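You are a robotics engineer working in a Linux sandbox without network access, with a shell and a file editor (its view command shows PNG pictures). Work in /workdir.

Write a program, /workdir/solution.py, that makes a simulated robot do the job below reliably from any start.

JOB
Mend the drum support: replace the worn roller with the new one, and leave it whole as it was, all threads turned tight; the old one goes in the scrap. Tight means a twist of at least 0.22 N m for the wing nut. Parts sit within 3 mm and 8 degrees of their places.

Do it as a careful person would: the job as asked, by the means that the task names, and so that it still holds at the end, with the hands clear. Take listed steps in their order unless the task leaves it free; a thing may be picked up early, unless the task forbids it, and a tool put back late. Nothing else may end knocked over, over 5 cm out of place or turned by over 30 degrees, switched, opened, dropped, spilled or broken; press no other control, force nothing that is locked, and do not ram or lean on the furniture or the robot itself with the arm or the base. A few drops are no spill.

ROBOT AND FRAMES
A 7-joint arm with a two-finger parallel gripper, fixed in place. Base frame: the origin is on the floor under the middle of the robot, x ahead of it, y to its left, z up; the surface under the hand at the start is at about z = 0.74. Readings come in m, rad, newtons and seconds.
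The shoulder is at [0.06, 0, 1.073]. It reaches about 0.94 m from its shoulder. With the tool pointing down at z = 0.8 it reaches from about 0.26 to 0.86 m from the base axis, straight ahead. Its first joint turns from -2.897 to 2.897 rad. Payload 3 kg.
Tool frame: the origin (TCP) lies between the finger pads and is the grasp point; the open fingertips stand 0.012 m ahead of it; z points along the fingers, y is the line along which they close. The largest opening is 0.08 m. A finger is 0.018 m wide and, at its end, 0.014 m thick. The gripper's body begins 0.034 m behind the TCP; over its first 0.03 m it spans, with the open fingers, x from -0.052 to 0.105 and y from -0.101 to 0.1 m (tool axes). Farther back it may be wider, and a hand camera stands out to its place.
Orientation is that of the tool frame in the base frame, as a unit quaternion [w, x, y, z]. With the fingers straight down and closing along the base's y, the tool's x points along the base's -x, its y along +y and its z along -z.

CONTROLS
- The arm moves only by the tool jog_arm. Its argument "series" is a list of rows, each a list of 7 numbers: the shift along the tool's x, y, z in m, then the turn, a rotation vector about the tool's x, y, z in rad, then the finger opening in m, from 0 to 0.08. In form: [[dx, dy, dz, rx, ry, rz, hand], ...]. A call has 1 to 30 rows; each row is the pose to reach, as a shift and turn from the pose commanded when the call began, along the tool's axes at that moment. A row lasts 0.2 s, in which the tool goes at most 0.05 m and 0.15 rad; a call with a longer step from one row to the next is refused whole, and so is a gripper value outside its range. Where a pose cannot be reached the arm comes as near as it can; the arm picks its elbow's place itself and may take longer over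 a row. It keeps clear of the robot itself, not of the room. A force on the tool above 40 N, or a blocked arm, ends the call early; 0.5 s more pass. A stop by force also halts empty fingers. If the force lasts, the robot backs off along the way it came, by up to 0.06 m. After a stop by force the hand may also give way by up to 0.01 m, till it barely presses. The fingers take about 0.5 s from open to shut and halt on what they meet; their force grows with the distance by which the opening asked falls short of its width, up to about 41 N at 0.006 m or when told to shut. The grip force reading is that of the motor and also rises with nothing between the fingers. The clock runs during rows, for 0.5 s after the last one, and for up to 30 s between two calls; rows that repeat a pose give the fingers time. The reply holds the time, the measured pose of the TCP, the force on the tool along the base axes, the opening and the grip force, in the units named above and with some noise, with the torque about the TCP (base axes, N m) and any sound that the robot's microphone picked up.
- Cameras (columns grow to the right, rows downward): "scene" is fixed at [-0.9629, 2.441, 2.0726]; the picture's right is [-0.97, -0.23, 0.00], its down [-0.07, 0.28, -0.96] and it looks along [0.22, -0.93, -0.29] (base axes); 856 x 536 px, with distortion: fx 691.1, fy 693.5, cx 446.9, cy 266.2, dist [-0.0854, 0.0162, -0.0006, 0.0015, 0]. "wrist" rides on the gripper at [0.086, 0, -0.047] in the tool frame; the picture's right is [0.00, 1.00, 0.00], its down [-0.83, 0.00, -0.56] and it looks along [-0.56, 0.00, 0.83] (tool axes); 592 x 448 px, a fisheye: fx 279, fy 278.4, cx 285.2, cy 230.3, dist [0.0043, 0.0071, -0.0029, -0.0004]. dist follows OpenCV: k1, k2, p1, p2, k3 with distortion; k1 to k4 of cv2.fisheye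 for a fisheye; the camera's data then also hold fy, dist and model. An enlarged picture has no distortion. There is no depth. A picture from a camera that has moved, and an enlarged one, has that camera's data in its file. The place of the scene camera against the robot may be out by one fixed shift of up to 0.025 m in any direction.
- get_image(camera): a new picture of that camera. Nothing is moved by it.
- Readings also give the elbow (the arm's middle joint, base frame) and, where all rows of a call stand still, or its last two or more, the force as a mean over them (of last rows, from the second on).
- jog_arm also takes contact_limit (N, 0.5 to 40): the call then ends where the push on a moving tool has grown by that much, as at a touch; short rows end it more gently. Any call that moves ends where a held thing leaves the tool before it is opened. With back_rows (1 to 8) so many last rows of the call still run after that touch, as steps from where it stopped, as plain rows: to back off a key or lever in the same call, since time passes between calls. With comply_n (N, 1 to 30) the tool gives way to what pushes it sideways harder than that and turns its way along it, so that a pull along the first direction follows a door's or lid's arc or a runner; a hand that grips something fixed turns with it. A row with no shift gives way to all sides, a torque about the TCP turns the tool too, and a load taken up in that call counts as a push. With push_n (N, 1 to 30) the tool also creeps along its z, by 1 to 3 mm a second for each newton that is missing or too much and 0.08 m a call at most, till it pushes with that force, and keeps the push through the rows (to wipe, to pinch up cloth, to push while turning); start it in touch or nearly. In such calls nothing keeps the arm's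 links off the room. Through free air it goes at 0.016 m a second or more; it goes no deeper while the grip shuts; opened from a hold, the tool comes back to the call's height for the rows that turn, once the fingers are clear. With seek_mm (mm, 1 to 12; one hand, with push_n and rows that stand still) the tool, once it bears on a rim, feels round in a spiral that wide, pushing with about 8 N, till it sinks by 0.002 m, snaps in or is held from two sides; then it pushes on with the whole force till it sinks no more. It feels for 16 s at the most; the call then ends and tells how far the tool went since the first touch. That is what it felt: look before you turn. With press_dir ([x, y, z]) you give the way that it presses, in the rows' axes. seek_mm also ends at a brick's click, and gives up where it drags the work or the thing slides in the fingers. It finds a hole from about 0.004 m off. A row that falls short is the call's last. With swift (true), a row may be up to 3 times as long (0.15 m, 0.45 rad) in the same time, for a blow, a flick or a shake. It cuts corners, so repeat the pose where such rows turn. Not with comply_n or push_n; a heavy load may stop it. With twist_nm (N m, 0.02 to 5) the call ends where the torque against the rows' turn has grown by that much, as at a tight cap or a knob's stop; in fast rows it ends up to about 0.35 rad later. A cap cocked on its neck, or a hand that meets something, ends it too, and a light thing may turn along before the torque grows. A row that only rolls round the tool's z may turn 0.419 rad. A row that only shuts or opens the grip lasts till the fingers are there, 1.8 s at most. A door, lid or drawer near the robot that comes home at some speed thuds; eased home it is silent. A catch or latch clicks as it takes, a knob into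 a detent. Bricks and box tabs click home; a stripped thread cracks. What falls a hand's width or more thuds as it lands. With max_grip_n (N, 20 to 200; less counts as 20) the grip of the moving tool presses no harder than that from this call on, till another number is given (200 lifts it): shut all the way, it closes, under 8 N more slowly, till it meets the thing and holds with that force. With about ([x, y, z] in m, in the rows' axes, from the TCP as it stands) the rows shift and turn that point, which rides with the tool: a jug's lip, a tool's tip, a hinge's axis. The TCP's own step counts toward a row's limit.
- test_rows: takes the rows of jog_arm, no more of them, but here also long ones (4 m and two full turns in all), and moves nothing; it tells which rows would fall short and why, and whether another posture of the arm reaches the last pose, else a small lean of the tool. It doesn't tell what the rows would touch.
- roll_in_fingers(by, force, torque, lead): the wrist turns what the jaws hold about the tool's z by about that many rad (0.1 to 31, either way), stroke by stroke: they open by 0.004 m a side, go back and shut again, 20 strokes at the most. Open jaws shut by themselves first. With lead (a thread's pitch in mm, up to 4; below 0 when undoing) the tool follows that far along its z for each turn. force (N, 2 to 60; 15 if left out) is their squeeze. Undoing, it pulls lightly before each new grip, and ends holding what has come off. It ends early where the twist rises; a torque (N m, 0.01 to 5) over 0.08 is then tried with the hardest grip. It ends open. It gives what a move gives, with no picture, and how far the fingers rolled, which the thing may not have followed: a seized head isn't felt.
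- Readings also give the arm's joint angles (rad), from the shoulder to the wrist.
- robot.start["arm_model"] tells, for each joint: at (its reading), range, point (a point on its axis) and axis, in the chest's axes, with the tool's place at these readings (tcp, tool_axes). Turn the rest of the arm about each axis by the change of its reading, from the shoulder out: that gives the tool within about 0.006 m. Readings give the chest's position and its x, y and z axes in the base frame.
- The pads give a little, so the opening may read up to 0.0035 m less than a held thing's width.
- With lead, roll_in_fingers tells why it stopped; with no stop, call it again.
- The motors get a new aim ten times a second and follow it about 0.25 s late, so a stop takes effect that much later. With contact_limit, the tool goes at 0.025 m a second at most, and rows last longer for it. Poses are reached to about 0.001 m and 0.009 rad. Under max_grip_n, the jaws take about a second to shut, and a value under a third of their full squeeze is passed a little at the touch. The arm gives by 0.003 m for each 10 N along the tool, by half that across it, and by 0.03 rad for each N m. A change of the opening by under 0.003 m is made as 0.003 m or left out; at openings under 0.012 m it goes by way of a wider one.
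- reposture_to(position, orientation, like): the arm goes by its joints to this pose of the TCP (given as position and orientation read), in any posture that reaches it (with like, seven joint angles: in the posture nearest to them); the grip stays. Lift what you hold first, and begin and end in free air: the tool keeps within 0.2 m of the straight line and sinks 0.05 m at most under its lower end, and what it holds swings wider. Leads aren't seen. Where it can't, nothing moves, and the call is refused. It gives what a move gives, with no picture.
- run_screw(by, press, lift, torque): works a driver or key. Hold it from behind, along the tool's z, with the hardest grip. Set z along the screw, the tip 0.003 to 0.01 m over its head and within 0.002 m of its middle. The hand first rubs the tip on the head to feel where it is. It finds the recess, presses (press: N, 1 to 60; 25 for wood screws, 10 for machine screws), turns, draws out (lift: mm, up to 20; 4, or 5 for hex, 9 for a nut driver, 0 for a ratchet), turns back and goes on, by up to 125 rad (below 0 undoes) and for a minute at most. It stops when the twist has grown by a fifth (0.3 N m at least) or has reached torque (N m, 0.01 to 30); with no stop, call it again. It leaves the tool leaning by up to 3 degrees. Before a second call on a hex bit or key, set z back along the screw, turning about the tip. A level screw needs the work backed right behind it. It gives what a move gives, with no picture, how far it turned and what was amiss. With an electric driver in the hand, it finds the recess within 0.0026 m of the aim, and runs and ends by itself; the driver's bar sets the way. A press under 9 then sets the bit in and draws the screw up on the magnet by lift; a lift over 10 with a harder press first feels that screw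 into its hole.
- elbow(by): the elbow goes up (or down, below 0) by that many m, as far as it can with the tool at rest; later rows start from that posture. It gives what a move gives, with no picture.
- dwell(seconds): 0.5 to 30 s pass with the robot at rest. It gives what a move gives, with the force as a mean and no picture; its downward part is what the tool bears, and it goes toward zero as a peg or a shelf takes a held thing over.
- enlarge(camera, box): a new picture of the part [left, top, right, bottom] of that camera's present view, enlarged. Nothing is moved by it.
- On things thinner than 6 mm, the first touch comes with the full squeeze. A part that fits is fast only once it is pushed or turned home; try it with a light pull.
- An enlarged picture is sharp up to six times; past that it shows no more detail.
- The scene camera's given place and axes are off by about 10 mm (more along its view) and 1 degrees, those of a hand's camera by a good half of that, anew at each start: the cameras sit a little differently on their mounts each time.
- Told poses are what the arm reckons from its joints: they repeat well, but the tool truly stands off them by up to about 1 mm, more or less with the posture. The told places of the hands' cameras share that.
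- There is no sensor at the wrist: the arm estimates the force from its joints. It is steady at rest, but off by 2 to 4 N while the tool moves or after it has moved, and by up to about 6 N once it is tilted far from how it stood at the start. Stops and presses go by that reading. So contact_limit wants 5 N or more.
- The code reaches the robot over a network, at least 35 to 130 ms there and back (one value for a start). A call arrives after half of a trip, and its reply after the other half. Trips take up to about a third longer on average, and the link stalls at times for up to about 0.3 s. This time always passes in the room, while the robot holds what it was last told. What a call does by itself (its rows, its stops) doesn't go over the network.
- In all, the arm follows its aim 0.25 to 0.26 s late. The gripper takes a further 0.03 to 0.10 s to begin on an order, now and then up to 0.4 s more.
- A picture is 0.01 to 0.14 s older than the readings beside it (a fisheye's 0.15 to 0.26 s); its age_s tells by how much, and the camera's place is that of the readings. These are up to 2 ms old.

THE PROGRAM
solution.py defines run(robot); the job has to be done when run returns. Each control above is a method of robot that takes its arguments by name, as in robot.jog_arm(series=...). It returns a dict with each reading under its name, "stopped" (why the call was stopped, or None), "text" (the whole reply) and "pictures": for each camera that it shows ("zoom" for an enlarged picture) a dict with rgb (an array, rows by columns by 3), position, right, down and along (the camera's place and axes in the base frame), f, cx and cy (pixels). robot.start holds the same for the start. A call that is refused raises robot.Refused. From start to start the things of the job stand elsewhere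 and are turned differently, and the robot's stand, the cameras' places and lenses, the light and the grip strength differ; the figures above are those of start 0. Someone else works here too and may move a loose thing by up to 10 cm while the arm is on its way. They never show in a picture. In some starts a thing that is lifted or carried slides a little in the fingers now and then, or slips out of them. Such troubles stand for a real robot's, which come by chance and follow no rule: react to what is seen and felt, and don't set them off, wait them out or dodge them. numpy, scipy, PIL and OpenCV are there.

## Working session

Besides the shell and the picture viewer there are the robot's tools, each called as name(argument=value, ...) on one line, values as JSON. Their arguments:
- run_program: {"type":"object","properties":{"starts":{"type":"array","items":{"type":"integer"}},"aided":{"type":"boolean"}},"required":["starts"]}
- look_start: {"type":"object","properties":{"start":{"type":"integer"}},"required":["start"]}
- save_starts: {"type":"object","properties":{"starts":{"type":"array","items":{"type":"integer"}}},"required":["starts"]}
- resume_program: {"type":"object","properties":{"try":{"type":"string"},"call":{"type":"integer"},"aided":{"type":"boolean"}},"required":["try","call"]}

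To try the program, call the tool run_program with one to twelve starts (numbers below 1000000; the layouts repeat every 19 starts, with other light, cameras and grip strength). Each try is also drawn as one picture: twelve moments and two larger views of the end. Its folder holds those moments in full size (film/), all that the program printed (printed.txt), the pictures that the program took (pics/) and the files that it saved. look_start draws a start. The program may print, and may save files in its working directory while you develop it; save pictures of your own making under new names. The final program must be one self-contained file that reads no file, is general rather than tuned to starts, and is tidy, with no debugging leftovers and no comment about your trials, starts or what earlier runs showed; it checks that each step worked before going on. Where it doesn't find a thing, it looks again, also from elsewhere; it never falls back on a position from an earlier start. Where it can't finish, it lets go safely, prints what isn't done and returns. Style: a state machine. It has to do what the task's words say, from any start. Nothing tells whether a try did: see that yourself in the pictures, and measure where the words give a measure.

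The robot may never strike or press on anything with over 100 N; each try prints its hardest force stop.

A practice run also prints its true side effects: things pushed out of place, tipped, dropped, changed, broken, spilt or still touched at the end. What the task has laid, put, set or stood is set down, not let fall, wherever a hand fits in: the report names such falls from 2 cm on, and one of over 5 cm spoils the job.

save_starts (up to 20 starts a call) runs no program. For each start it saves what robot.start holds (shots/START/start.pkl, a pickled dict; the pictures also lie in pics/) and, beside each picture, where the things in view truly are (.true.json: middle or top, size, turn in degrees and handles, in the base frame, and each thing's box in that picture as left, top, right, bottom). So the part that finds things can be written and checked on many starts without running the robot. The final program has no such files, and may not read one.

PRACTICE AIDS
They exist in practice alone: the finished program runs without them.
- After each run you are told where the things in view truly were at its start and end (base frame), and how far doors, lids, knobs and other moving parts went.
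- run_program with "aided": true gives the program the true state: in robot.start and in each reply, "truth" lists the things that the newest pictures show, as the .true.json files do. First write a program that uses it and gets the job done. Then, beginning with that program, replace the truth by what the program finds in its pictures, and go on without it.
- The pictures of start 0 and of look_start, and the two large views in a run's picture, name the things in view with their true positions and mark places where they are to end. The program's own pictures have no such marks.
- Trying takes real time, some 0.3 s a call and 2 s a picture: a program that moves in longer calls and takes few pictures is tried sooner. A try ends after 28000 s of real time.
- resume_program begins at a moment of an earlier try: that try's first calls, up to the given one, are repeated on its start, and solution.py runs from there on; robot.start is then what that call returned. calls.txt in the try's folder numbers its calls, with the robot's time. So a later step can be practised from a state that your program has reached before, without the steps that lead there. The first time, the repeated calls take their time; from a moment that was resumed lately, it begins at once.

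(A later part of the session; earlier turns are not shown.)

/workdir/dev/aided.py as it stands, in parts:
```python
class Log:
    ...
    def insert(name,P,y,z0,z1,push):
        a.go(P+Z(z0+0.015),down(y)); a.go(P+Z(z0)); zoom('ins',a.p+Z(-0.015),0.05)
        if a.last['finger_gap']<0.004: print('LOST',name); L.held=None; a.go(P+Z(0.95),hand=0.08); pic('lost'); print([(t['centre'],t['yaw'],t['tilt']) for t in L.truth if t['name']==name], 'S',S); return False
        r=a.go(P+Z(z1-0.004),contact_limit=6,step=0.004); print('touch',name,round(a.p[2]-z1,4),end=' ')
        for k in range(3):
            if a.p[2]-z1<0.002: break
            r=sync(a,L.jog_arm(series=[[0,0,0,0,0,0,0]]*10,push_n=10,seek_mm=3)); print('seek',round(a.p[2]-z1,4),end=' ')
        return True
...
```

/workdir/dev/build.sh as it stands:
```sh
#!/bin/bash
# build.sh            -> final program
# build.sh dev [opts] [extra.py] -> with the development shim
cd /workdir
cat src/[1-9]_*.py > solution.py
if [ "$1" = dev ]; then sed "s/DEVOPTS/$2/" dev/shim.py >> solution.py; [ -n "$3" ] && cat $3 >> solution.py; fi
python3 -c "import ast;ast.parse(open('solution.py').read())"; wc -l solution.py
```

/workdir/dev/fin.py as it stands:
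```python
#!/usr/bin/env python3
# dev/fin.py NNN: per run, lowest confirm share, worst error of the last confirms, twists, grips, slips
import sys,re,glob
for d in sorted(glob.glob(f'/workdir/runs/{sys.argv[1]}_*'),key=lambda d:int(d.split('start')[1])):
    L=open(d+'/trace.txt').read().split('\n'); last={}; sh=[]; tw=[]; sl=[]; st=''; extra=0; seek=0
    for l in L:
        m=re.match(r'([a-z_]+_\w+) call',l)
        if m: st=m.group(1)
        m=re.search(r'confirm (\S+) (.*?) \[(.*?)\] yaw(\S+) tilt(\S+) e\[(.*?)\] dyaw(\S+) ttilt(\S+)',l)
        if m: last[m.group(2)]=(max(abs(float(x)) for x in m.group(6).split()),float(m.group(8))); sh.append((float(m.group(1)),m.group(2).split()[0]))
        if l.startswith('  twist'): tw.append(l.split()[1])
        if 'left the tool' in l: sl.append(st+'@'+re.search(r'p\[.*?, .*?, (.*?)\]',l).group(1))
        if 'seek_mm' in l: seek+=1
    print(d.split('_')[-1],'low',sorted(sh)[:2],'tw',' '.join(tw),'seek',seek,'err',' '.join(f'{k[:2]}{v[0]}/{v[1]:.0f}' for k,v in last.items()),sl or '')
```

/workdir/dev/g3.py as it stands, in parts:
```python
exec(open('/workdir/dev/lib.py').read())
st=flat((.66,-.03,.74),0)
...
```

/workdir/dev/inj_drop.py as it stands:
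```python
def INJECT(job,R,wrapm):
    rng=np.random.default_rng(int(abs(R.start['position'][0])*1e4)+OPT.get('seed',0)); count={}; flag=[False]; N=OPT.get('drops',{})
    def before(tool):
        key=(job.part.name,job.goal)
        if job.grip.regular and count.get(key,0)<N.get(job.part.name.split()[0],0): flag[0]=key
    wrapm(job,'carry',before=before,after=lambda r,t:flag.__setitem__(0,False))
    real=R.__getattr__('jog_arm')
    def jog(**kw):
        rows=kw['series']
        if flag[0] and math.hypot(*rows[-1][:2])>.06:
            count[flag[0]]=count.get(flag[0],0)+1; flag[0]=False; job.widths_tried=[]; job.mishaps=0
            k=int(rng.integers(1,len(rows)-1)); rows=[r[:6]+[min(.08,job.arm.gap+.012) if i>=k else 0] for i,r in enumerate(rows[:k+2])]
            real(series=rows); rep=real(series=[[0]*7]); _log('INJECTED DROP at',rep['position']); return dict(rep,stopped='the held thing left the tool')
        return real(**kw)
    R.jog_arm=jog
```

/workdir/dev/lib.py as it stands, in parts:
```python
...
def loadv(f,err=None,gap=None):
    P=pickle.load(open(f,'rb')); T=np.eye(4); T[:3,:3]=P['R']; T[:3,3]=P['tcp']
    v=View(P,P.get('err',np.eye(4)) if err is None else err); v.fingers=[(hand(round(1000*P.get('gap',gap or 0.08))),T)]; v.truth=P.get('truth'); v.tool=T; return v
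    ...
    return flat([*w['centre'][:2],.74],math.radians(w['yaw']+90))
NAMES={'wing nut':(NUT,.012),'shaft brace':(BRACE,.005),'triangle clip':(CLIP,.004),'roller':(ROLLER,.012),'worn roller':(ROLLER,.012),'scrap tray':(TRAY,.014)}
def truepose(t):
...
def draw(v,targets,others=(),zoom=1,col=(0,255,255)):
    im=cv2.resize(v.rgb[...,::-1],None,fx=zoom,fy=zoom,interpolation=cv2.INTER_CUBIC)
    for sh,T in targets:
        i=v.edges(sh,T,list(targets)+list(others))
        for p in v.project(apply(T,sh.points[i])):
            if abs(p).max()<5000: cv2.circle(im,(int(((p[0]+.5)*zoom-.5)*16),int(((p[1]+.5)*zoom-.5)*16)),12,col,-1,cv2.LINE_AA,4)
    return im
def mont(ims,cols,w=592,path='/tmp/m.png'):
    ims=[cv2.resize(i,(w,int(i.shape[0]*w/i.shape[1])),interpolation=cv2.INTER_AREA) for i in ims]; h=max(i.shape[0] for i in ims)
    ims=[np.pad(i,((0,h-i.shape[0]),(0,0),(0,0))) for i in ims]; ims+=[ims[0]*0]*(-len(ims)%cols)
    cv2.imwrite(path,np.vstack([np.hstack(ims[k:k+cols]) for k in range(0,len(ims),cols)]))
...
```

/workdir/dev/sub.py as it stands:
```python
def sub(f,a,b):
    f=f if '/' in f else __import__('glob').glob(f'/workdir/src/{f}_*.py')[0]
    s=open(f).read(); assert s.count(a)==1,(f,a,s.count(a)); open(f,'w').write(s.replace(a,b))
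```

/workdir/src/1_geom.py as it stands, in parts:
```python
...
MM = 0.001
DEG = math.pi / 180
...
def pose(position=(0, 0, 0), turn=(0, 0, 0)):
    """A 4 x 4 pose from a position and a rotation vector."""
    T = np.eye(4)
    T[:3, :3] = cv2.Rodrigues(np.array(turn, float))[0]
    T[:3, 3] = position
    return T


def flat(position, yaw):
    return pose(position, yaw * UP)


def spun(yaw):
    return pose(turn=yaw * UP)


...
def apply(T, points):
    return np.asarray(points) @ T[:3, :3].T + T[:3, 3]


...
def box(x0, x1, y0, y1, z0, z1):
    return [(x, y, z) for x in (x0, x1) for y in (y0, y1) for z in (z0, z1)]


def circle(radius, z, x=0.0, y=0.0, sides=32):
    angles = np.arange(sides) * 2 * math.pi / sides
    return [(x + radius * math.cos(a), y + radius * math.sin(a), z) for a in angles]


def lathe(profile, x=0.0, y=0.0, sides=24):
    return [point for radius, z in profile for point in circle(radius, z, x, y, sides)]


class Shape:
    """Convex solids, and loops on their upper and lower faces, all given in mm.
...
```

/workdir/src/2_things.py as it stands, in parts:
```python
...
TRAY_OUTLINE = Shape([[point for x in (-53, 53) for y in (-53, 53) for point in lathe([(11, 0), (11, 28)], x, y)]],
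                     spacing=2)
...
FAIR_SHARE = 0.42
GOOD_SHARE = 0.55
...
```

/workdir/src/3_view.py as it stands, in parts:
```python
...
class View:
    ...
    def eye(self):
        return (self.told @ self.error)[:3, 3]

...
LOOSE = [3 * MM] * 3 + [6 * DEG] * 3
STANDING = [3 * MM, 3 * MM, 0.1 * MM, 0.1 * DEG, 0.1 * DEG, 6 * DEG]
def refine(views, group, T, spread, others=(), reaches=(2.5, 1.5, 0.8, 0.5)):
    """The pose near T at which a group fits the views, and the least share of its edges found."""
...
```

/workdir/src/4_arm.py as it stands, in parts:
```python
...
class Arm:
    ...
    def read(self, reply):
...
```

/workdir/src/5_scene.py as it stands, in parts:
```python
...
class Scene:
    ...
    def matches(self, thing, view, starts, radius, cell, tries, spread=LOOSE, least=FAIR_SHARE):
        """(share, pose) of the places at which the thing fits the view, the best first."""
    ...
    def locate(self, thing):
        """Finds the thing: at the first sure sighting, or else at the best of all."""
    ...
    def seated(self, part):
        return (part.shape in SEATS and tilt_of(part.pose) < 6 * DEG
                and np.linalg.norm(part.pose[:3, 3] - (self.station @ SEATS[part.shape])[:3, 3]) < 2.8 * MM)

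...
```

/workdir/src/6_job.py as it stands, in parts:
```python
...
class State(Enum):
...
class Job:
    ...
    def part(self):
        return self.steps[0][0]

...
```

```bash
cd /workdir; dev/fin.py 025; awk '/left the tool/{n++} n>=1' runs/025_start53/trace.txt | grep -v "pic \| q \[" | cut -c1-210 | grep -i -A3 "clip\|MISHAP" | head -70
```

```text
start50 low [(0.72, 'scrap'), (0.75, 'new')] tw 0.2 0.48 0.61 seek 0 err sc1.9/0 ne1.7/0 wi0.7/0 br0.8/0 cl3.2/0 wo1.1/0 
start51 low [(0.46, 'scrap'), (0.75, 'new')] tw 0.05 0.38 0.44 0.58 seek 1 err sc1.6/0 ne0.7/0 wi0.6/0 br0.7/0 cl0.9/0 wo0.8/0 ['park_brace@0.7799']
start52 low [(0.63, 'scrap'), (0.79, 'new')] tw 0.07 0.16 0.25 0.28 0.41 0.46 seek 0 err sc1.5/0 ne0.6/0 wi0.6/0 br0.8/0 cl1.0/0 wo1.0/0 
start53 low [(0.62, 'clip'), (0.62, 'worn')] tw 0.35 0.4 0.35 0.49 seek 0 err sc2.5/0 ne0.6/0 wi0.6/0 br0.5/0 cl5.0/180 wo1.0/0 ['seat_clip@0.8287', 'park_clip@0.8338']
start54 low [(0.52, 'scrap'), (0.8, 'brace')] tw 0.34 0.55 seek 0 err sc3.4/0 ne0.9/0 wi0.9/0 br0.5/0 cl3.7/0 wo1.3/0 
start55 low [(0.58, 'scrap'), (0.63, 'worn')] tw 0.41 0.36 0.43 0.5 seek 0 err sc3.1/0 ne1.0/0 wi1.0/0 br0.6/0 cl3.9/0 wo1.3/0 
start56 low [(0.61, 'scrap'), (0.77, 'new')] tw 0.26 0.28 0.26 0.4 0.53 0.56 seek 0 err sc0.9/0 ne0.5/0 wi0.6/0 br0.3/0 cl4.8/0 wo0.9/0 
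start57 low [(0.7, 'new'), (0.71, 'brace')] tw 0.16 0.24 0.28 0.32 0.39 0.42 0.24 0.6 0.63 seek 0 err sc1.6/0 ne0.8/0 wi0.4/0 br0.5/0 cl4.6/0 wo1.0/0 
start58 low [(0.68, 'scrap'), (0.7, 'brace')] tw 0.32 0.21 0.26 0.35 0.69 seek 2 err sc1.4/0 ne0.9/0 wi0.7/0 br0.4/0 cl0.3/0 wo0.9/0 
start59 low [(0.67, 'scrap'), (0.75, 'brace')] tw 0.16 0.45 0.44 seek 0 err sc1.0/0 ne0.7/0 wi0.2/0 br0.2/0 cl0.3/0 wo0.7/0 
start60 low [(0.48, 'scrap'), (0.71, 'worn')] tw 0.1 0.42 0.39 0.38 0.47 seek 1 err sc2.3/0 ne0.7/0 wi0.7/0 br1.0/0 cl0.9/0 wo0.9/0 
start61 low [(0.67, 'scrap'), (0.7, 'wing')] tw 0.17 0.37 0.3 0.56 seek 0 err sc2.2/0 ne1.0/0 wi1.2/0 br1.4/0 cl4.2/0 wo0.9/0 ['park_clip@0.7774']
MISHAP it has slipped out of the fingers
check_clip call 300 t445.8 p[0.669  0.4495 0.8289] gap0.0518 push-1.3
    match 0.015 []
    match 0.015 []
  confirm 0 ('NONE', array([0.665, 0.481, 0.776]))
--
    match 0.025582307808537128 ['0.92 clip [0.7293 0.4193 0.7446] yaw3 tilt7.5 e[ 5.3 -1.7 -1.4] dyaw-59.6 ttilt172', '0.90 clip [0.7245 0.4216 0.7452] yaw123 tilt7.4 e[ 0.5  0.6 -0.8] dyaw-59.9 ttilt172']
    match 0.015 ['0.91 clip [0.7293 0.4196 0.7444] yaw4 tilt7.9 e[ 5.3 -1.4 -1.6] dyaw-59.5 ttilt172', '0.90 clip [0.7245 0.4219 0.7452] yaw123 tilt7.4 e[ 0.5  0.9 -0.8] dyaw-59.9 ttilt172']
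  confirm 0.91 clip [0.7289 0.4192 0.7451] yaw4 tilt7.9 e[ 4.9 -1.8 -0.9] dyaw-59.5 ttilt172
pick_clip call 320 t474.1 p[0.5053 0.4377 1.0726] gap0.0518 push-2.0
    match 0.006 ['0.90 clip [0.7289 0.4195 0.7451] yaw4 tilt7.9 e[ 4.9 -1.5 -0.9] dyaw-59.3 ttilt172']
      #325 t484.9 {'contact_limit': 6} p[0.7289, 0.4254, 0.7586] F[1.1, 0.1, -0.3] T0.23 gap0.0456  [] 
  held 0.0367 False pitch -20 level -16 gap 0.0344
lift_clip call 326 t486.4 p[0.7282 0.4253 0.7592] gap0.0344 push0.3
park_clip call 327 t488.4 p[0.7286 0.425  0.7793] gap0.0344 push-0.2
      #329 t491.8 {} p[0.6284, 0.4254, 0.8338] F[1.8, 1.7, -1.1] T0.06 gap0.0 stopped in row 8: the held thing left the tool; th [] 
MISHAP it has slipped out of the fingers
check_clip call 330 t492.8 p[0.6283 0.4256 0.8336] gap0.045 push-1.2
    match 0.015 []
    match 0.015 []
  confirm 0 ('NONE', array([0.624, 0.421, 0.74 ]))
--
    match 0.025582307808537128 ['0.90 clip [0.5081 0.3391 0.7434] yaw39 tilt0.2 e[ 6.1  1.1 -0.6] dyaw59.5 ttilt180', '0.79 clip [0.5024 0.3374 0.7465] yaw159 tilt11.4 e[ 0.4 -0.6  2.5] dyaw58.8 ttilt180']
    match 0.015 ['0.97 clip [0.5026 0.3383 0.7434] yaw159 tilt0.2 e[ 0.6  0.3 -0.6] dyaw59.4 ttilt180', '0.95 clip [0.5079 0.3392 0.7434] yaw39 tilt0.1 e[ 5.9  1.2 -0.6] dyaw59.4 ttilt180']
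  confirm 0.93 clip [0.5024 0.3381 0.7439] yaw159 tilt0.5 e[ 0.4  0.1 -0.1] dyaw59.4 ttilt180
pick_clip call 350 t521.1 p[0.5056 0.4376 1.0722] gap0.045 push0.2
    match 0.006 ['0.94 clip [0.5079 0.3388 0.7437] yaw40 tilt0.0 e[ 5.9  0.8 -0.3] dyaw59.8 ttilt180']
      #356 t530.6 {'contact_limit': 6} p[0.5067, 0.3344, 0.755] F[2.4, 0.9, 1.9] T0.07 gap0.0521  [] 
  held 0.032 True pitch 0 level 0 gap 0.0304
lift_clip call 357 t532.1 p[0.5068 0.3343 0.7547] gap0.0304 push0.9
seat_clip call 358 t534.1 p[0.5062 0.3335 0.7743] gap0.0304 push-1.2
  grip [-0.4 -0.1  0.1] [ 0.2 -0.5  0.6] clip [0.668  0.4837 0.8171] yaw44 tilt0.0 e[ 6.   1.7 -1.9] dyaw59.4 ttilt180
      #364 t547.0 {'contact_limit': 6} p[0.6661, 0.4785, 0.7915] F[1.4, 1.2, 1.8] T0.0 gap0.0304  [] 
      #365 t548.7 {'contact_limit': 6} p[0.6662, 0.4787, 0.7915] F[1.0, 1.2, 1.7] T-0.07 gap0.0304 stopped in row 2: the force on the tool changed by [] 
      #366 t550.4 {'contact_limit': 6} p[0.6661, 0.4786, 0.7915] F[1.7, 1.5, 1.5] T-0.05 gap0.0304 stopped in row 3: the force on the tool changed by [] 
snap_clip call 366 t550.4 p[0.6661 0.4786 0.7915] gap0.0304 push1.3
      #367 t553.4 {'push_n': 29} p[0.6667, 0.4788, 0.7899] F[-8.3, -7.0, 29.1] T-0.02 gap0.0304  ['heard: snap'] 
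release_clip call 369 t555.0 p[0.6667 0.4788 0.7899] gap0.0304 push2.5
check_clip call 371 t557.0 p[0.6663 0.4787 0.8185] gap0.0425 push-1.1
    match 0.015 ['0.87 clip [0.6677 0.4836 0.7788] yaw45 tilt0.6 e[ 5.7  2.6 -1.2] dyaw-59.6 ttilt180', '0.87 clip [0.6625 0.4821 0.7788] yaw165 tilt0.7 e[ 0.5  1.1 -1.2] dyaw-59.7 ttilt180']
  confirm 0.62 clip [0.667  0.4829 0.7801] yaw45 tilt0.7 e[5.  1.9 0.1] dyaw-59.7 ttilt180
next_step_brace call 378 t564.3 p[0.6583 0.4839 0.859 ] gap0.0425 push1.4
check_brace call 378 t564.3 p[0.6583 0.4839 0.859 ] gap0.0425 push1.4
    match 0.015 ['0.91 brace [0.5645 0.2818 0.745 ] yaw29 tilt0.4 e[ 0.5 -0.2 -0. ] dyaw0.1 ttilt0', '0.91 brace [0.5645 0.2818 0.745 ] yaw-151 tilt0.5 e[ 0.5 -0.2 -0. ] dyaw0.1 ttilt0']
```

```bash
cd /workdir; ls runs/025_start53/*clip*.pkl | xargs -n1 basename | tr '\n' ' '; cat > /tmp/v.py <<'E'
exec(open('/workdir/dev/lib.py').read())
fs=sorted(glob.glob('/workdir/runs/025_start53/*clip*.pkl')); ims=[]
for f in fs:
    v=loadv(f)
    if v.dist is None:
        t=[t for t in v.truth if t['name']=='triangle clip']
        im=np.ascontiguousarray(v.rgb[...,::-1]); cv2.putText(im,os.path.basename(f)[:3]+' '+' '.join(str(x['tilt']) for x in t),(5,30),0,1,(0,255,255),2); ims.append(im)
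mont(ims[:20],5,300)
E
python3 /tmp/v.py
```

```text
030_next_step_clip.pkl 031_check_clip.pkl 032_check_clip.pkl 033_park_clip.pkl 034_check_clip.pkl 035_check_clip.pkl 047_check_clip.pkl 048_check_clip.pkl 049_pick_clip.pkl 050_check_clip.pkl 051_check_clip.pkl 052_check_clip.pkl 053_check_clip.pkl 054_check_clip.pkl 055_check_clip.pkl 056_check_clip.pkl 057_pick_clip.pkl 058_check_clip.pkl 059_check_clip.pkl 060_check_clip.pkl 061_check_clip.pkl 062_check_clip.pkl 063_check_clip.pkl 064_check_clip.pkl 065_pick_clip.pkl 066_seat_clip.pkl 067_check_clip.pkl 068_check_clip.pkl 
```

View /tmp/m.png

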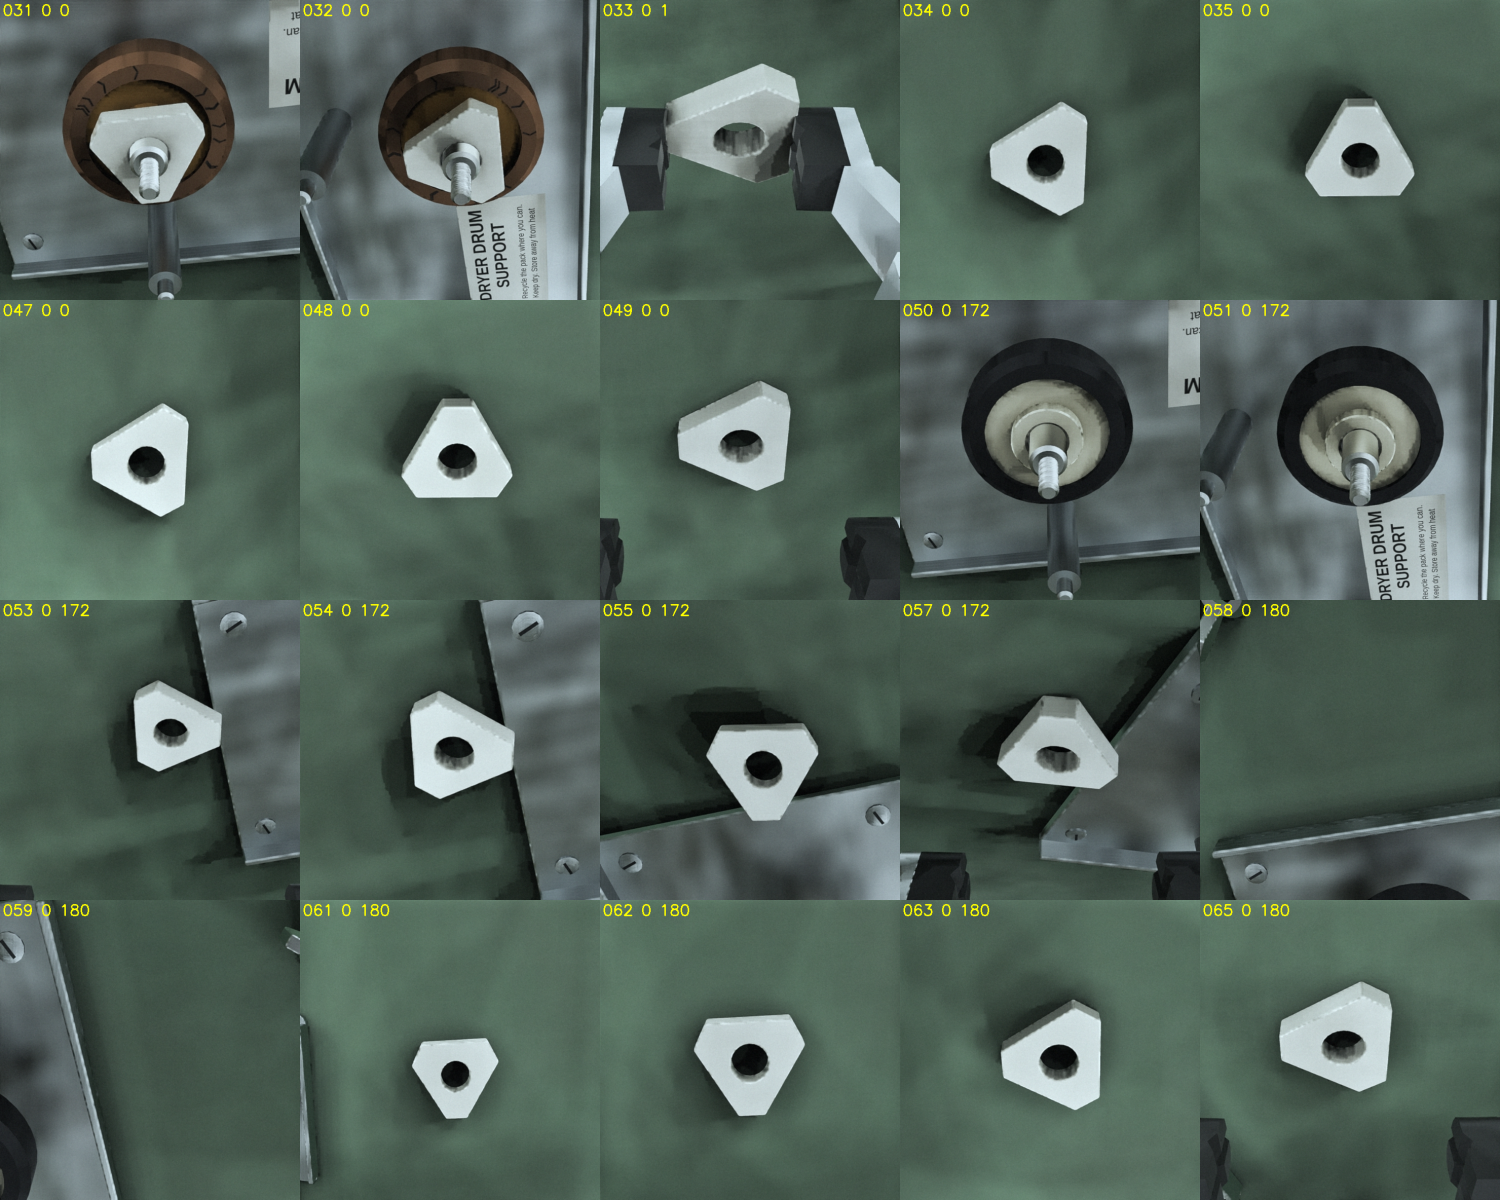

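```bash
cd /workdir; for r in 025_start51 025_start60 025_start54 024_start39; do grep -B8 -A1 "confirm.*scrap" runs/$r/trace.txt | cut -c1-200; echo; done; cat > /tmp/v.py <<'E'
exec(open('/workdir/dev/lib.py').read())
ims=[]
for r in '025_start51 025_start60 025_start54 024_start39'.split():
    L=open(f'/workdir/runs/{r}/trace.txt').read().split('\n'); i=[k for k,l in enumerate(L) if 'confirm' in l and 'scrap' in l][0]
    ks=[int(l.split()[1]) for l in L[:i] if l.strip().startswith('pic')][-2:]
    for k in ks:
        v=loadv(glob.glob(f'/workdir/runs/{r}/{k:03d}_*.pkl')[0]); t=[t for t in v.truth if t['name']=='scrap tray']
        im=draw(v,[(TRAY_OUTLINE,flat([*t[0]['centre'][:2],.74],math.radians(t[0]['yaw'])))]) if t else v.rgb[...,::-1]
        ims.append(im)
mont(ims,4,400)
E
python3 /tmp/v.py
```

```text
      q [0.8, 0.8, 0.8, 0.8, 0.8, 0.8]
      pic 10 call 27
    match 0.45 ['0.82 scrap tray [0.3753 0.774  0.7479] yaw45 tilt1.5', '0.72 scrap tray [0.3729 0.7576 0.7591] yaw45 tilt5.3']
      q [(0.82+0.42j), (0.72+0.4j), (0.66-0.01j), (0.63-0.01j), (0.57-0.01j), (0.56-0.01j)]
      pic 11 call 30
    match 0.015 ['0.60 scrap tray [0.3736 0.7724 0.7486] yaw45 tilt0.1 e[-1.4  1.4 -5.4] dyaw-0.0 ttilt0', '0.48 scrap tray [0.3769 0.7723 0.7515] yaw132 tilt2.7 e[ 1.9  1.3 -2.5] dyaw-2.7 ttilt0']
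      q [(0.6+0.45j), (0.48+0.44j), 0.35, 0.34, 0.3]
      pic 12 call 33
  confirm 0.46 scrap tray [0.375  0.7696 0.7524] yaw45 tilt1.0 e[-0.  -1.4 -1.6] dyaw-0.1 ttilt0
      q [0.46, 0.64]

      q [(0.76+0.01j), (0.72+0.01j), (0.63+0j), (0.61+0.01j), (0.6+0.01j), (0.55+0.39j)]
      pic 11 call 30
    match 0.015 ['0.82 scrap tray [0.2661 0.7331 0.7569] yaw45 tilt3.3 e[-2.9 -1.9  2.9] dyaw0.2 ttilt0', '0.47 scrap tray [0.2681 0.7319 0.7575] yaw132 tilt4.4 e[-0.9 -3.1  3.5] dyaw-2.9 ttilt0']
      q [(0.82+0.49j), (0.47+0.46j), 0.36, 0.35, 0.3]
      pic 12 call 33
    match 0.015 ['0.78 scrap tray [0.2709 0.7345 0.7564] yaw45 tilt2.6 e[ 1.9 -0.5  2.4] dyaw-0.0 ttilt0', '0.56 scrap tray [0.2724 0.7346 0.7577] yaw133 tilt1.4 e[ 3.4 -0.4  3.7] dyaw-2.2 ttilt0']
      q [(0.78+0.41j), 0.65, 0.62, (0.56+0.43j), 0.55, 0.55]
      pic 13 call 36
  confirm 0.48 scrap tray [0.2667 0.7363 0.7545] yaw45 tilt2.1 e[-2.3  1.3  0.5] dyaw-0.0 ttilt0
      q [0.57, 0.56, 0.5, 0.5, 0.49, 0.48]

      q [0.79, 0.78, 0.78, 0.78, 0.77, 0.77]
      pic 10 call 27
    match 0.45 ['0.82 scrap tray [0.7116 0.1799 0.7518] yaw-0 tilt1.6 e[ 1.6 -0.1 -2.2] dyaw-0.5 ttilt0', '0.82 scrap tray [0.7117 0.1799 0.7518] yaw90 tilt1.6 e[ 1.7 -0.1 -2.2] dyaw-0.4 ttilt0']
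      q [(0.82+0.44j), (0.82+0.44j), (0.46+0.01j), (0.46+0.01j), (0.44-0.04j), 0.42]
      pic 11 call 30
    match 0.015 ['0.81 scrap tray [0.7112 0.1793 0.7541] yaw-1 tilt3.4 e[ 1.2 -0.7  0.1] dyaw-1.1 ttilt0', '0.62 scrap tray [0.7102 0.1807 0.753 ] yaw88 tilt3.7 e[ 0.2  0.7 -1. ] dyaw-2.3 ttilt0']
      q [(0.81+0.45j), (0.62+0.43j), 0.38, 0.29, 0.3]
      pic 12 call 33
  confirm 0.52 scrap tray [0.709  0.1785 0.7574] yaw-0 tilt2.2 e[-1.  -1.5  3.4] dyaw-0.2 ttilt0
      q [0.67, 0.52]

      q [0.75, 0.75, 0.75, 0.73, 0.73, 0.72]
      pic 10 call 26
    match 0.45 ['0.84 scrap tray [0.6593 0.2288 0.7527] yaw90 tilt3.4 e[-0.7 -1.2 -1.3] dyaw-0.1 ttilt0', '0.84 scrap tray [0.6594 0.229  0.7524] yaw-0 tilt3.3 e[-0.6 -1.  -1.6] dyaw-0.2 ttilt0']
      q [(0.84+0.45j), (0.84+0.45j), (0.72+0.01j), (0.68+0.02j), (0.54+0.01j), (0.53+0.02j)]
      pic 11 call 29
    match 0.015 ['0.80 scrap tray [0.6618 0.2283 0.7526] yaw90 tilt2.3 e[ 1.8 -1.7 -1.4] dyaw-0.4 ttilt0', '0.56 scrap tray [0.66   0.2306 0.7535] yaw178 tilt4.7 e[-0.   0.6 -0.5] dyaw-2.4 ttilt0']
      q [(0.8+0.47j), (0.56+0.47j), 0.35, 0.32, 0.28]
      pic 12 call 32
  confirm 0.52 scrap tray [0.6589 0.2287 0.7575] yaw90 tilt2.1 e[-1.1 -1.3  3.5] dyaw0.1 ttilt0
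      q [0.76, 0.52]
```

View /tmp/m.png

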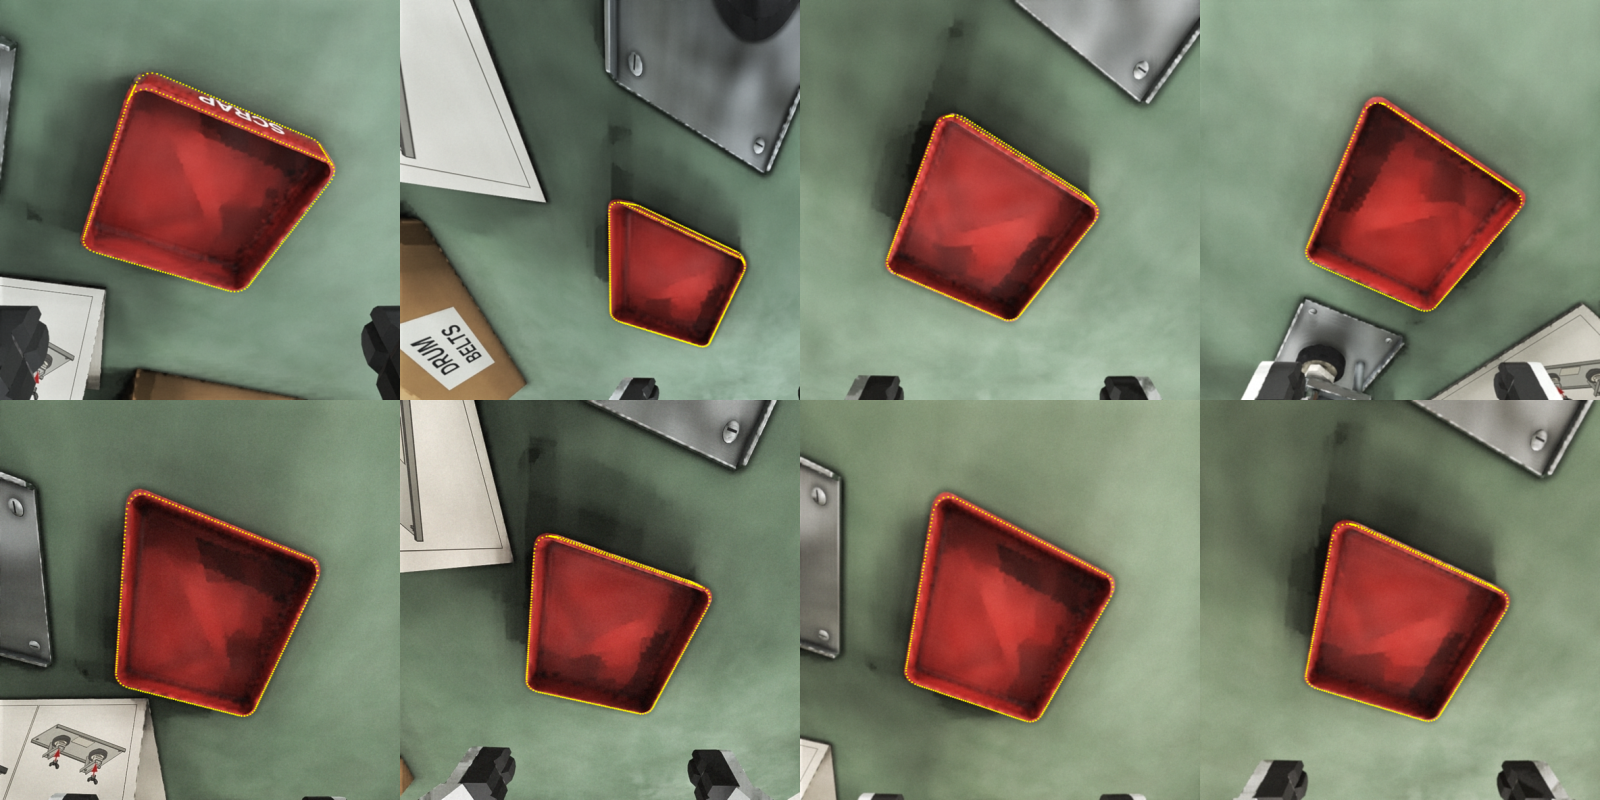

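```bash
cd /workdir; nproc; cat > /tmp/c.py <<'E'
exec(open('/workdir/dev/lib.py').read())
from multiprocessing import Pool
cv2.setNumThreads(1)
P=[]
for r in sorted(glob.glob('/workdir/runs/02[45]_*')):
    L=open(f'{r}/trace.txt').read().split('\n'); i=[k for k,l in enumerate(L) if 'confirm' in l and 'scrap' in l][0]
    ks=[int(l.split()[1]) for l in L[:i] if l.strip().startswith('pic')][-2:]
    vs=[loadv(glob.glob(f'{r}/{k:03d}_*.pkl')[0]) for k in ks]
    t=[t for v in vs for t in v.truth if t['name']=='scrap tray']
    if t: P.append((vs,flat([*t[0]['centre'][:2],.74],math.radians(t[0]['yaw']))))
def ev(a):
    top,bot,h,rad=a
    S=Shape([[p for x in(-1,1) for y in(-1,1) for p in circle(rad,0,x*(bot-rad),y*(bot-rad),24)+circle(rad,h,x*(top-rad),y*(top-rad),24)]],spacing=2)
    q=[refine(vs,[(S,np.eye(4))],T,STANDING,(),(3,2,1.2,.8,.5))[1] for vs,T in P[::2]]
    return a,round(np.mean(q),2),round(min(q),2)
with Pool(4) as p: R=p.map(ev,list(itertools.product((64,65,66),(62.5,64,65),(26,27,28,29),(8,11))))
for r in sorted(R,key=lambda r:-r[1])[:10]: print(r)
print([r for r in R if r[0]==(64,64,28,11)])
E
time python3 /tmp/c.py
```

```text
2
((65, 65, 27, 11), np.float64(0.7), np.float64(0.48))
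((65, 65, 27, 8), np.float64(0.69), np.float64(0.45))
((65, 65, 28, 8), np.float64(0.67), np.float64(0.32))
((65, 65, 28, 11), np.float64(0.66), np.float64(0.29))
((65, 62.5, 27, 11), np.float64(0.63), np.float64(0.33))
((66, 65, 26, 11), np.float64(0.63), np.float64(0.5))
((65, 64, 27, 11), np.float64(0.62), np.float64(0.33))
((65, 65, 26, 11), np.float64(0.62), np.float64(0.52))
((66, 62.5, 26, 11), np.float64(0.62), np.float64(0.5))
((66, 64, 28, 11), np.float64(0.62), np.float64(0.45))
[((64, 64, 28, 11), np.float64(0.53), np.float64(0.38))]
real	0m8.717s
user	0m16.595s
sys	0m0.199s
```

```bash
cd /workdir; python3 - <<'E'
s=open('/tmp/c.py').read()
s=s.replace("(64,65,66),(62.5,64,65),(26,27,28,29),(8,11)","(64.7,65,65.3,65.6),(65,65.5,66),(26.5,27,27.5),(7.5,9,10.5)").replace("P[::2]","P").replace("round(min(q),2)","np.sort(q)[:3].round(2)")
open('/tmp/c.py','w').write(s)
E
time python3 /tmp/c.py
```

```text
((65.3, 65, 26.5, 10.5), np.float64(0.76), array([0.22, 0.44, 0.7 ]))
((65.3, 65, 27, 10.5), np.float64(0.75), array([0.21, 0.22, 0.69]))
((65.3, 65, 27.5, 10.5), np.float64(0.75), array([0.17, 0.22, 0.69]))
((65.3, 65.5, 26.5, 10.5), np.float64(0.75), array([0.21, 0.53, 0.6 ]))
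((65.3, 65.5, 27, 10.5), np.float64(0.75), array([0.22, 0.46, 0.61]))
((65.3, 65, 26.5, 9), np.float64(0.73), array([0.24, 0.26, 0.63]))
((65.3, 65.5, 26.5, 9), np.float64(0.73), array([0.26, 0.51, 0.52]))
((65.3, 65, 27, 9), np.float64(0.72), array([0.2 , 0.24, 0.63]))
((65.3, 65.5, 27.5, 10.5), np.float64(0.72), array([0.24, 0.4 , 0.54]))
((65, 65, 26.5, 9), np.float64(0.71), array([0.41, 0.48, 0.59]))
[]
real	0m26.370s
user	0m51.557s
sys	0m0.187s
```

```bash
cd /workdir; python3 - <<'E'
import sys; sys.path.insert(0,'dev')
from sub import sub
sub('2','''TRAY = Shape([box(-64, 64, -64, 64, 0, 4)]
             + [apply(spun(k * 90 * DEG), box(61, 64, -64, 64, 0, 28)) for k in range(4)], spacing=2.5)
TRAY_OUTLINE = Shape([[point for x in (-53, 53) for y in (-53, 53) for point in lathe([(11, 0), (11, 28)], x, y)]],
                     spacing=2)
''','''TRAY = Shape([box(-65, 65, -65, 65, 0, 4)]
             + [apply(spun(k * 90 * DEG), box(61, 65, -65, 65, 0, 28)) for k in range(4)], spacing=2.5)
TRAY_OUTLINE = Shape([[point for x, y in itertools.product((-54.7, 54.7), repeat=2)
                       for point in lathe([(10.3, 0), (10.6, 27)], x, y)]], spacing=2)
''')
E
cat > /tmp/c2.py <<'E'
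exec(open('/workdir/dev/lib.py').read())
for r in sorted(glob.glob('/workdir/runs/02[345]_*')):
    L=open(f'{r}/trace.txt').read().split('\n'); i=[k for k,l in enumerate(L) if 'confirm' in l and 'scrap' in l][0]
    ks=[int(l.split()[1]) for l in L[:i] if l.strip().startswith('pic')][-2:]
    vs=[loadv(glob.glob(f'{r}/{k:03d}_*.pkl')[0]) for k in ks]
    t=[t for v in vs for t in v.truth if t['name']=='scrap tray']
    if not t: continue
    T=flat([*t[0]['centre'][:2],.74],math.radians(t[0]['yaw'])); G=[(TRAY_OUTLINE,np.eye(4))]
    o=[]
    for sp in (STANDING,LOOSE):
        A,q=refine(vs,G,T,sp,(),(3,2,1.2,.8,.5)); o+=[round(q,2),((A[:3,3]-T[:3,3])*1e3).round(1)]
    print(r[-7:],*o,[round(refine([v],G,T,STANDING,(),(3,2,1.2,.8,.5))[1],2) for v in vs])
E
python3 /tmp/c2.py | sed 's/np.float64//g'
```

```text
start11 0.77 [ 0.9 -0.3 -0.4] 0.87 [ 1.2 -0.4 -1. ] [(0.76), (0.98)]
start21 0.84 [ 0.1 -0.3 -0.1] 0.89 [ 0.5 -0.4 -1.5] [(0.97), (0.82)]
start24 0.78 [-0.2  0.7 -0.3] 0.65 [ 0.9  0.6 -0.9] [(0.99), (0.84)]
start28 0.74 [-0.7 -2.1 -0.3] 0.81 [-0.2 -1.6 -1.7] [(0.86), (0.96)]
_start3 0.59 [-0.1 -0.3 -0.1] 0.88 [ 0.2 -0.1 -2.3] [(0.96), (0.9)]
start36 0.86 [ 0.1 -0.3 -0. ] 0.86 [ 0.1 -0.3 -0. ] [(0.99), (0.87)]
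start36 0.79 [ 0.3 -0.5 -0.1] 0.93 [ 0.3 -0.5 -0.2] [(0.99), (0.91)]
start38 0.76 [-0.5 -0.  -0.1] 0.86 [-0.  -0.1 -1.3] [(0.99), (0.84)]
start39 0.79 [-0.1 -0.5 -0.3] 0.68 [-0.1 -0.3 -0.5] [(0.98), (0.79)]
start40 0.89 [ 0.7 -0.6 -0.5] 0.92 [ 1.1 -0.9 -2. ] [(0.98), (0.88)]
start42 0.81 [ 0.  -1.2 -0.3] 0.81 [ 0.  -1.2 -0.3] [(1.0), (0.81)]
start43 0.87 [-0.6  0.3 -0.3] 0.86 [-0.6  0.4 -0.5] [(0.99), (0.86)]
start44 0.75 [-0.1  0.2 -0.3] 0.78 [-0.2  0.2 -0.5] [(0.99), (0.91)]
start45 0.86 [ 0.3 -0.7 -0.1] 0.9 [ 0.7 -0.8 -1.2] [(0.99), (0.89)]
start46 0.84 [-0.3  0.1 -0.3] 0.83 [ 0.3  0.7 -2.2] [(0.94), (0.88)]
start47 0.8 [ 0.2 -0.5 -0.4] 0.79 [ 0.2 -0.5 -0.5] [(0.8), (0.96)]
start48 0.75 [-0.   0.1 -0.3] 0.77 [ 0.5  0.1 -1.6] [(0.98), (0.75)]
start49 0.75 [ 1.2 -0.3 -0.2] 0.69 [ 1.6  0.5 -2.7] [(0.78), (0.84)]
start50 0.81 [ 1.6  0.4 -0.3] 0.81 [ 1.6  0.4 -0.4] [(0.84), (0.97)]
start51 0.21 [ 0.2  0.1 -0.1] 0.68 [ 1.  -0.4 -1. ] [(0.63), (0.7)]
start52 0.83 [-0.3  0.2 -0.3] 0.87 [ 0.2  0.4 -1.7] [(0.96), (0.84)]
start53 0.75 [ 0.6  0.8 -0.3] 0.72 [ 0.7  0.9 -0.4] [(0.74), (0.86)]
start54 0.82 [-0.2 -0.1 -0.4] 0.81 [-0.2 -0.  -0.6] [(0.99), (0.81)]
start55 0.7 [ 1.  -0.6 -0.4] 0.77 [ 1.4 -0.8 -1.5] [(0.99), (0.8)]
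start56 0.74 [-0.4  0.2 -0.3] 0.81 [-0.1  0.5 -1.6] [(0.81), (0.74)]
start57 0.85 [ 0.3 -0.5 -0.1] 0.86 [ 0.3 -0.5 -0.1] [(0.99), (0.84)]
start58 0.83 [ 0.2 -0.1 -0. ] 0.85 [ 0.2 -0.1 -0. ] [(0.99), (0.85)]
start59 0.9 [-0.3  0.3 -0.3] 0.93 [ 0.1 -0.  -1.5] [(0.97), (0.91)]
start60 0.74 [-1.   0.9 -0. ] 0.78 [-0.5  1.3 -1.4] [(0.83), (0.99)]
start61 0.23 [-0.6  1.  -0.1] 0.48 [ 0.7  0.8 -1.4] [(0.7), (0.9)]
```

```bash
cd /workdir; python3 - <<'E'
import sys; sys.path.insert(0,'dev')
from sub import sub
sub('2','warmth=(0.25, 1), sure=FAIR_SHARE)','warmth=(0.25, 1), sure=GOOD_SHARE)')
sub('5','''cell, tries, spread=LOOSE, least=FAIR_SHARE):
        """(share, pose) of the places at which the thing fits the view, the best first."""
        others = self.others(thing)
''','''cell, tries, standing=False, least=FAIR_SHARE):
        """(share, pose) of the places at which the thing fits the view, the best first."""
        others = self.others(thing)
        spread = STANDING if standing or thing is self.tray else LOOSE
''')
sub('5','''        """The share of the thing's edges found in two close looks near the guess, and its pose."""''','''        """The share of the thing's edges found in close looks near the guess, and its pose.

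        A part has to fit two looks at once, which tells its height; the tray stands on the table.
        """''')
sub('5','''            views += [(view, T) for _, T in self.matches(thing, view, starts, 0.015, MM, 5)[:1]]
''','''            found = self.matches(thing, view, starts, 0.015, MM, 5)[:1]
            if found and thing is self.tray:
                return found[0]
            views += [(view, T) for _, T in found]
''')
sub('6','0.006, MM, 2, STANDING, least)','0.006, MM, 2, standing=True, least=least)')
sub('6','0.12, 2 * MM, 5, STANDING)','0.12, 2 * MM, 5)')
E
grep -h -A2 "^scrap_worn" runs/02[45]_*/trace.txt | grep -c . ; for f in runs/02[45]_*/trace.txt; do awk '/^scrap_worn/{s=1} s&&/match 0.12/{print substr($0,1,110); s=0}' $f; done | awk '{print $3,$6,$7,$8,$11,$12,$13,$14}' | tr '\n' ';'
```

```text
99
['0.75 [0.6589 0.3285 0.754 tilt0.0 e[-1.1 -1.5 -0.;['0.80 [0.6583 0.2785 0.754 tilt0.1 e[-1.7 -1.5 -0.;['0.62 [0.6579 0.2291 0.754 tilt0.1 e[-2.1 -0.9 -0.;['0.80 [0.6089 0.3279 0.7539] e[-1.1 -2.1 -0.1] dyaw0.1;['0.82 [0.609 0.2276 0.754 tilt0.2 e[-1. -2.4 -0.;['0.88 [0.6081 0.2292 0.7542] e[-1.9 -0.8 0.2] dyaw-0.0;['0.73 [0.6598 0.3287 0.7541] e[-0.2 -1.3 0.1] dyaw-0.3;['0.87 [0.6592 0.3279 0.7541] e[-0.8 -2.1 0.1] dyaw-0.1;['0.64 [0.3736 0.6975 0.754 tilt0.1 e[-1.4 -2.5 -0.;['0.70 [0.3377 0.6617 0.754 tilt0.1 e[-1.3 -3.3 -0.;['0.69 [0.6575 0.1791 0.754 tilt0.1 e[-2.5 -0.9 0.;['0.74 [0.234 0.7687 0.7539] e[ 1. -2.3 -0.1];['0.79 [0.3055 0.6987 0.754 tilt0.2 e[ 1.5 -1.3;['0.78 [0.3739 0.7688 0.7539] e[-1.1 -2.2 -0.1] dyaw-0.2;['0.67 [0.3733 0.6975 0.754 tilt0.2 e[-1.7 -2.5 0.;['0.65 [0.4099 0.7337 0.754 tilt0.2 e[-0.1 -1.3 0.;['0.67 [0.7078 0.1794 0.7541] e[-2.2 -0.6 0.1] dyaw-0.2;['0.72 [0.6596 0.3276 0.754 tilt0.2 e[-0.4 -2.4 -0.;['0.69 [0.3729 0.6975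 0.754 tilt0.0 e[-2.1 -2.5 0.;['0.85 [0.6593 0.2781 0.754 tilt0.2 e[-0.7 -1.9 0.;['0.68 [0.6581 0.229 0.7539] e[-1.9 -1. -0.1] dyaw0.0;['0.88 [0.6088 0.3291 0.7541] e[-1.2 -0.9 0.1] dyaw0.1;['0.79 [0.2683 0.7338 0.754 tilt0.1 e[-0.7 -1.2 0.;['0.75 [0.6088 0.2294 0.7539] e[-1.2 -0.6 -0.1] dyaw-0.1;
```

```bash
cd /workdir; python3 - <<'E'
import sys; sys.path.insert(0,'dev')
from sub import sub
sub('6','''        scene.locate(part)
        if part.seat is None:''','''        scene.locate(part)
        if self.goal is State.SCRAP and not scene.seated(part):
            scene.locate(scene.tray)
        if part.seat is None:''')
E
rm -f runs/01[0-9]_*/*.pkl runs/02[01]_*/*.pkl 2>/dev/null; dev/build.sh dev "save=1,drops=dict(wing=2)" dev/inj_drop.py
```

```text
1751 solution.py
```

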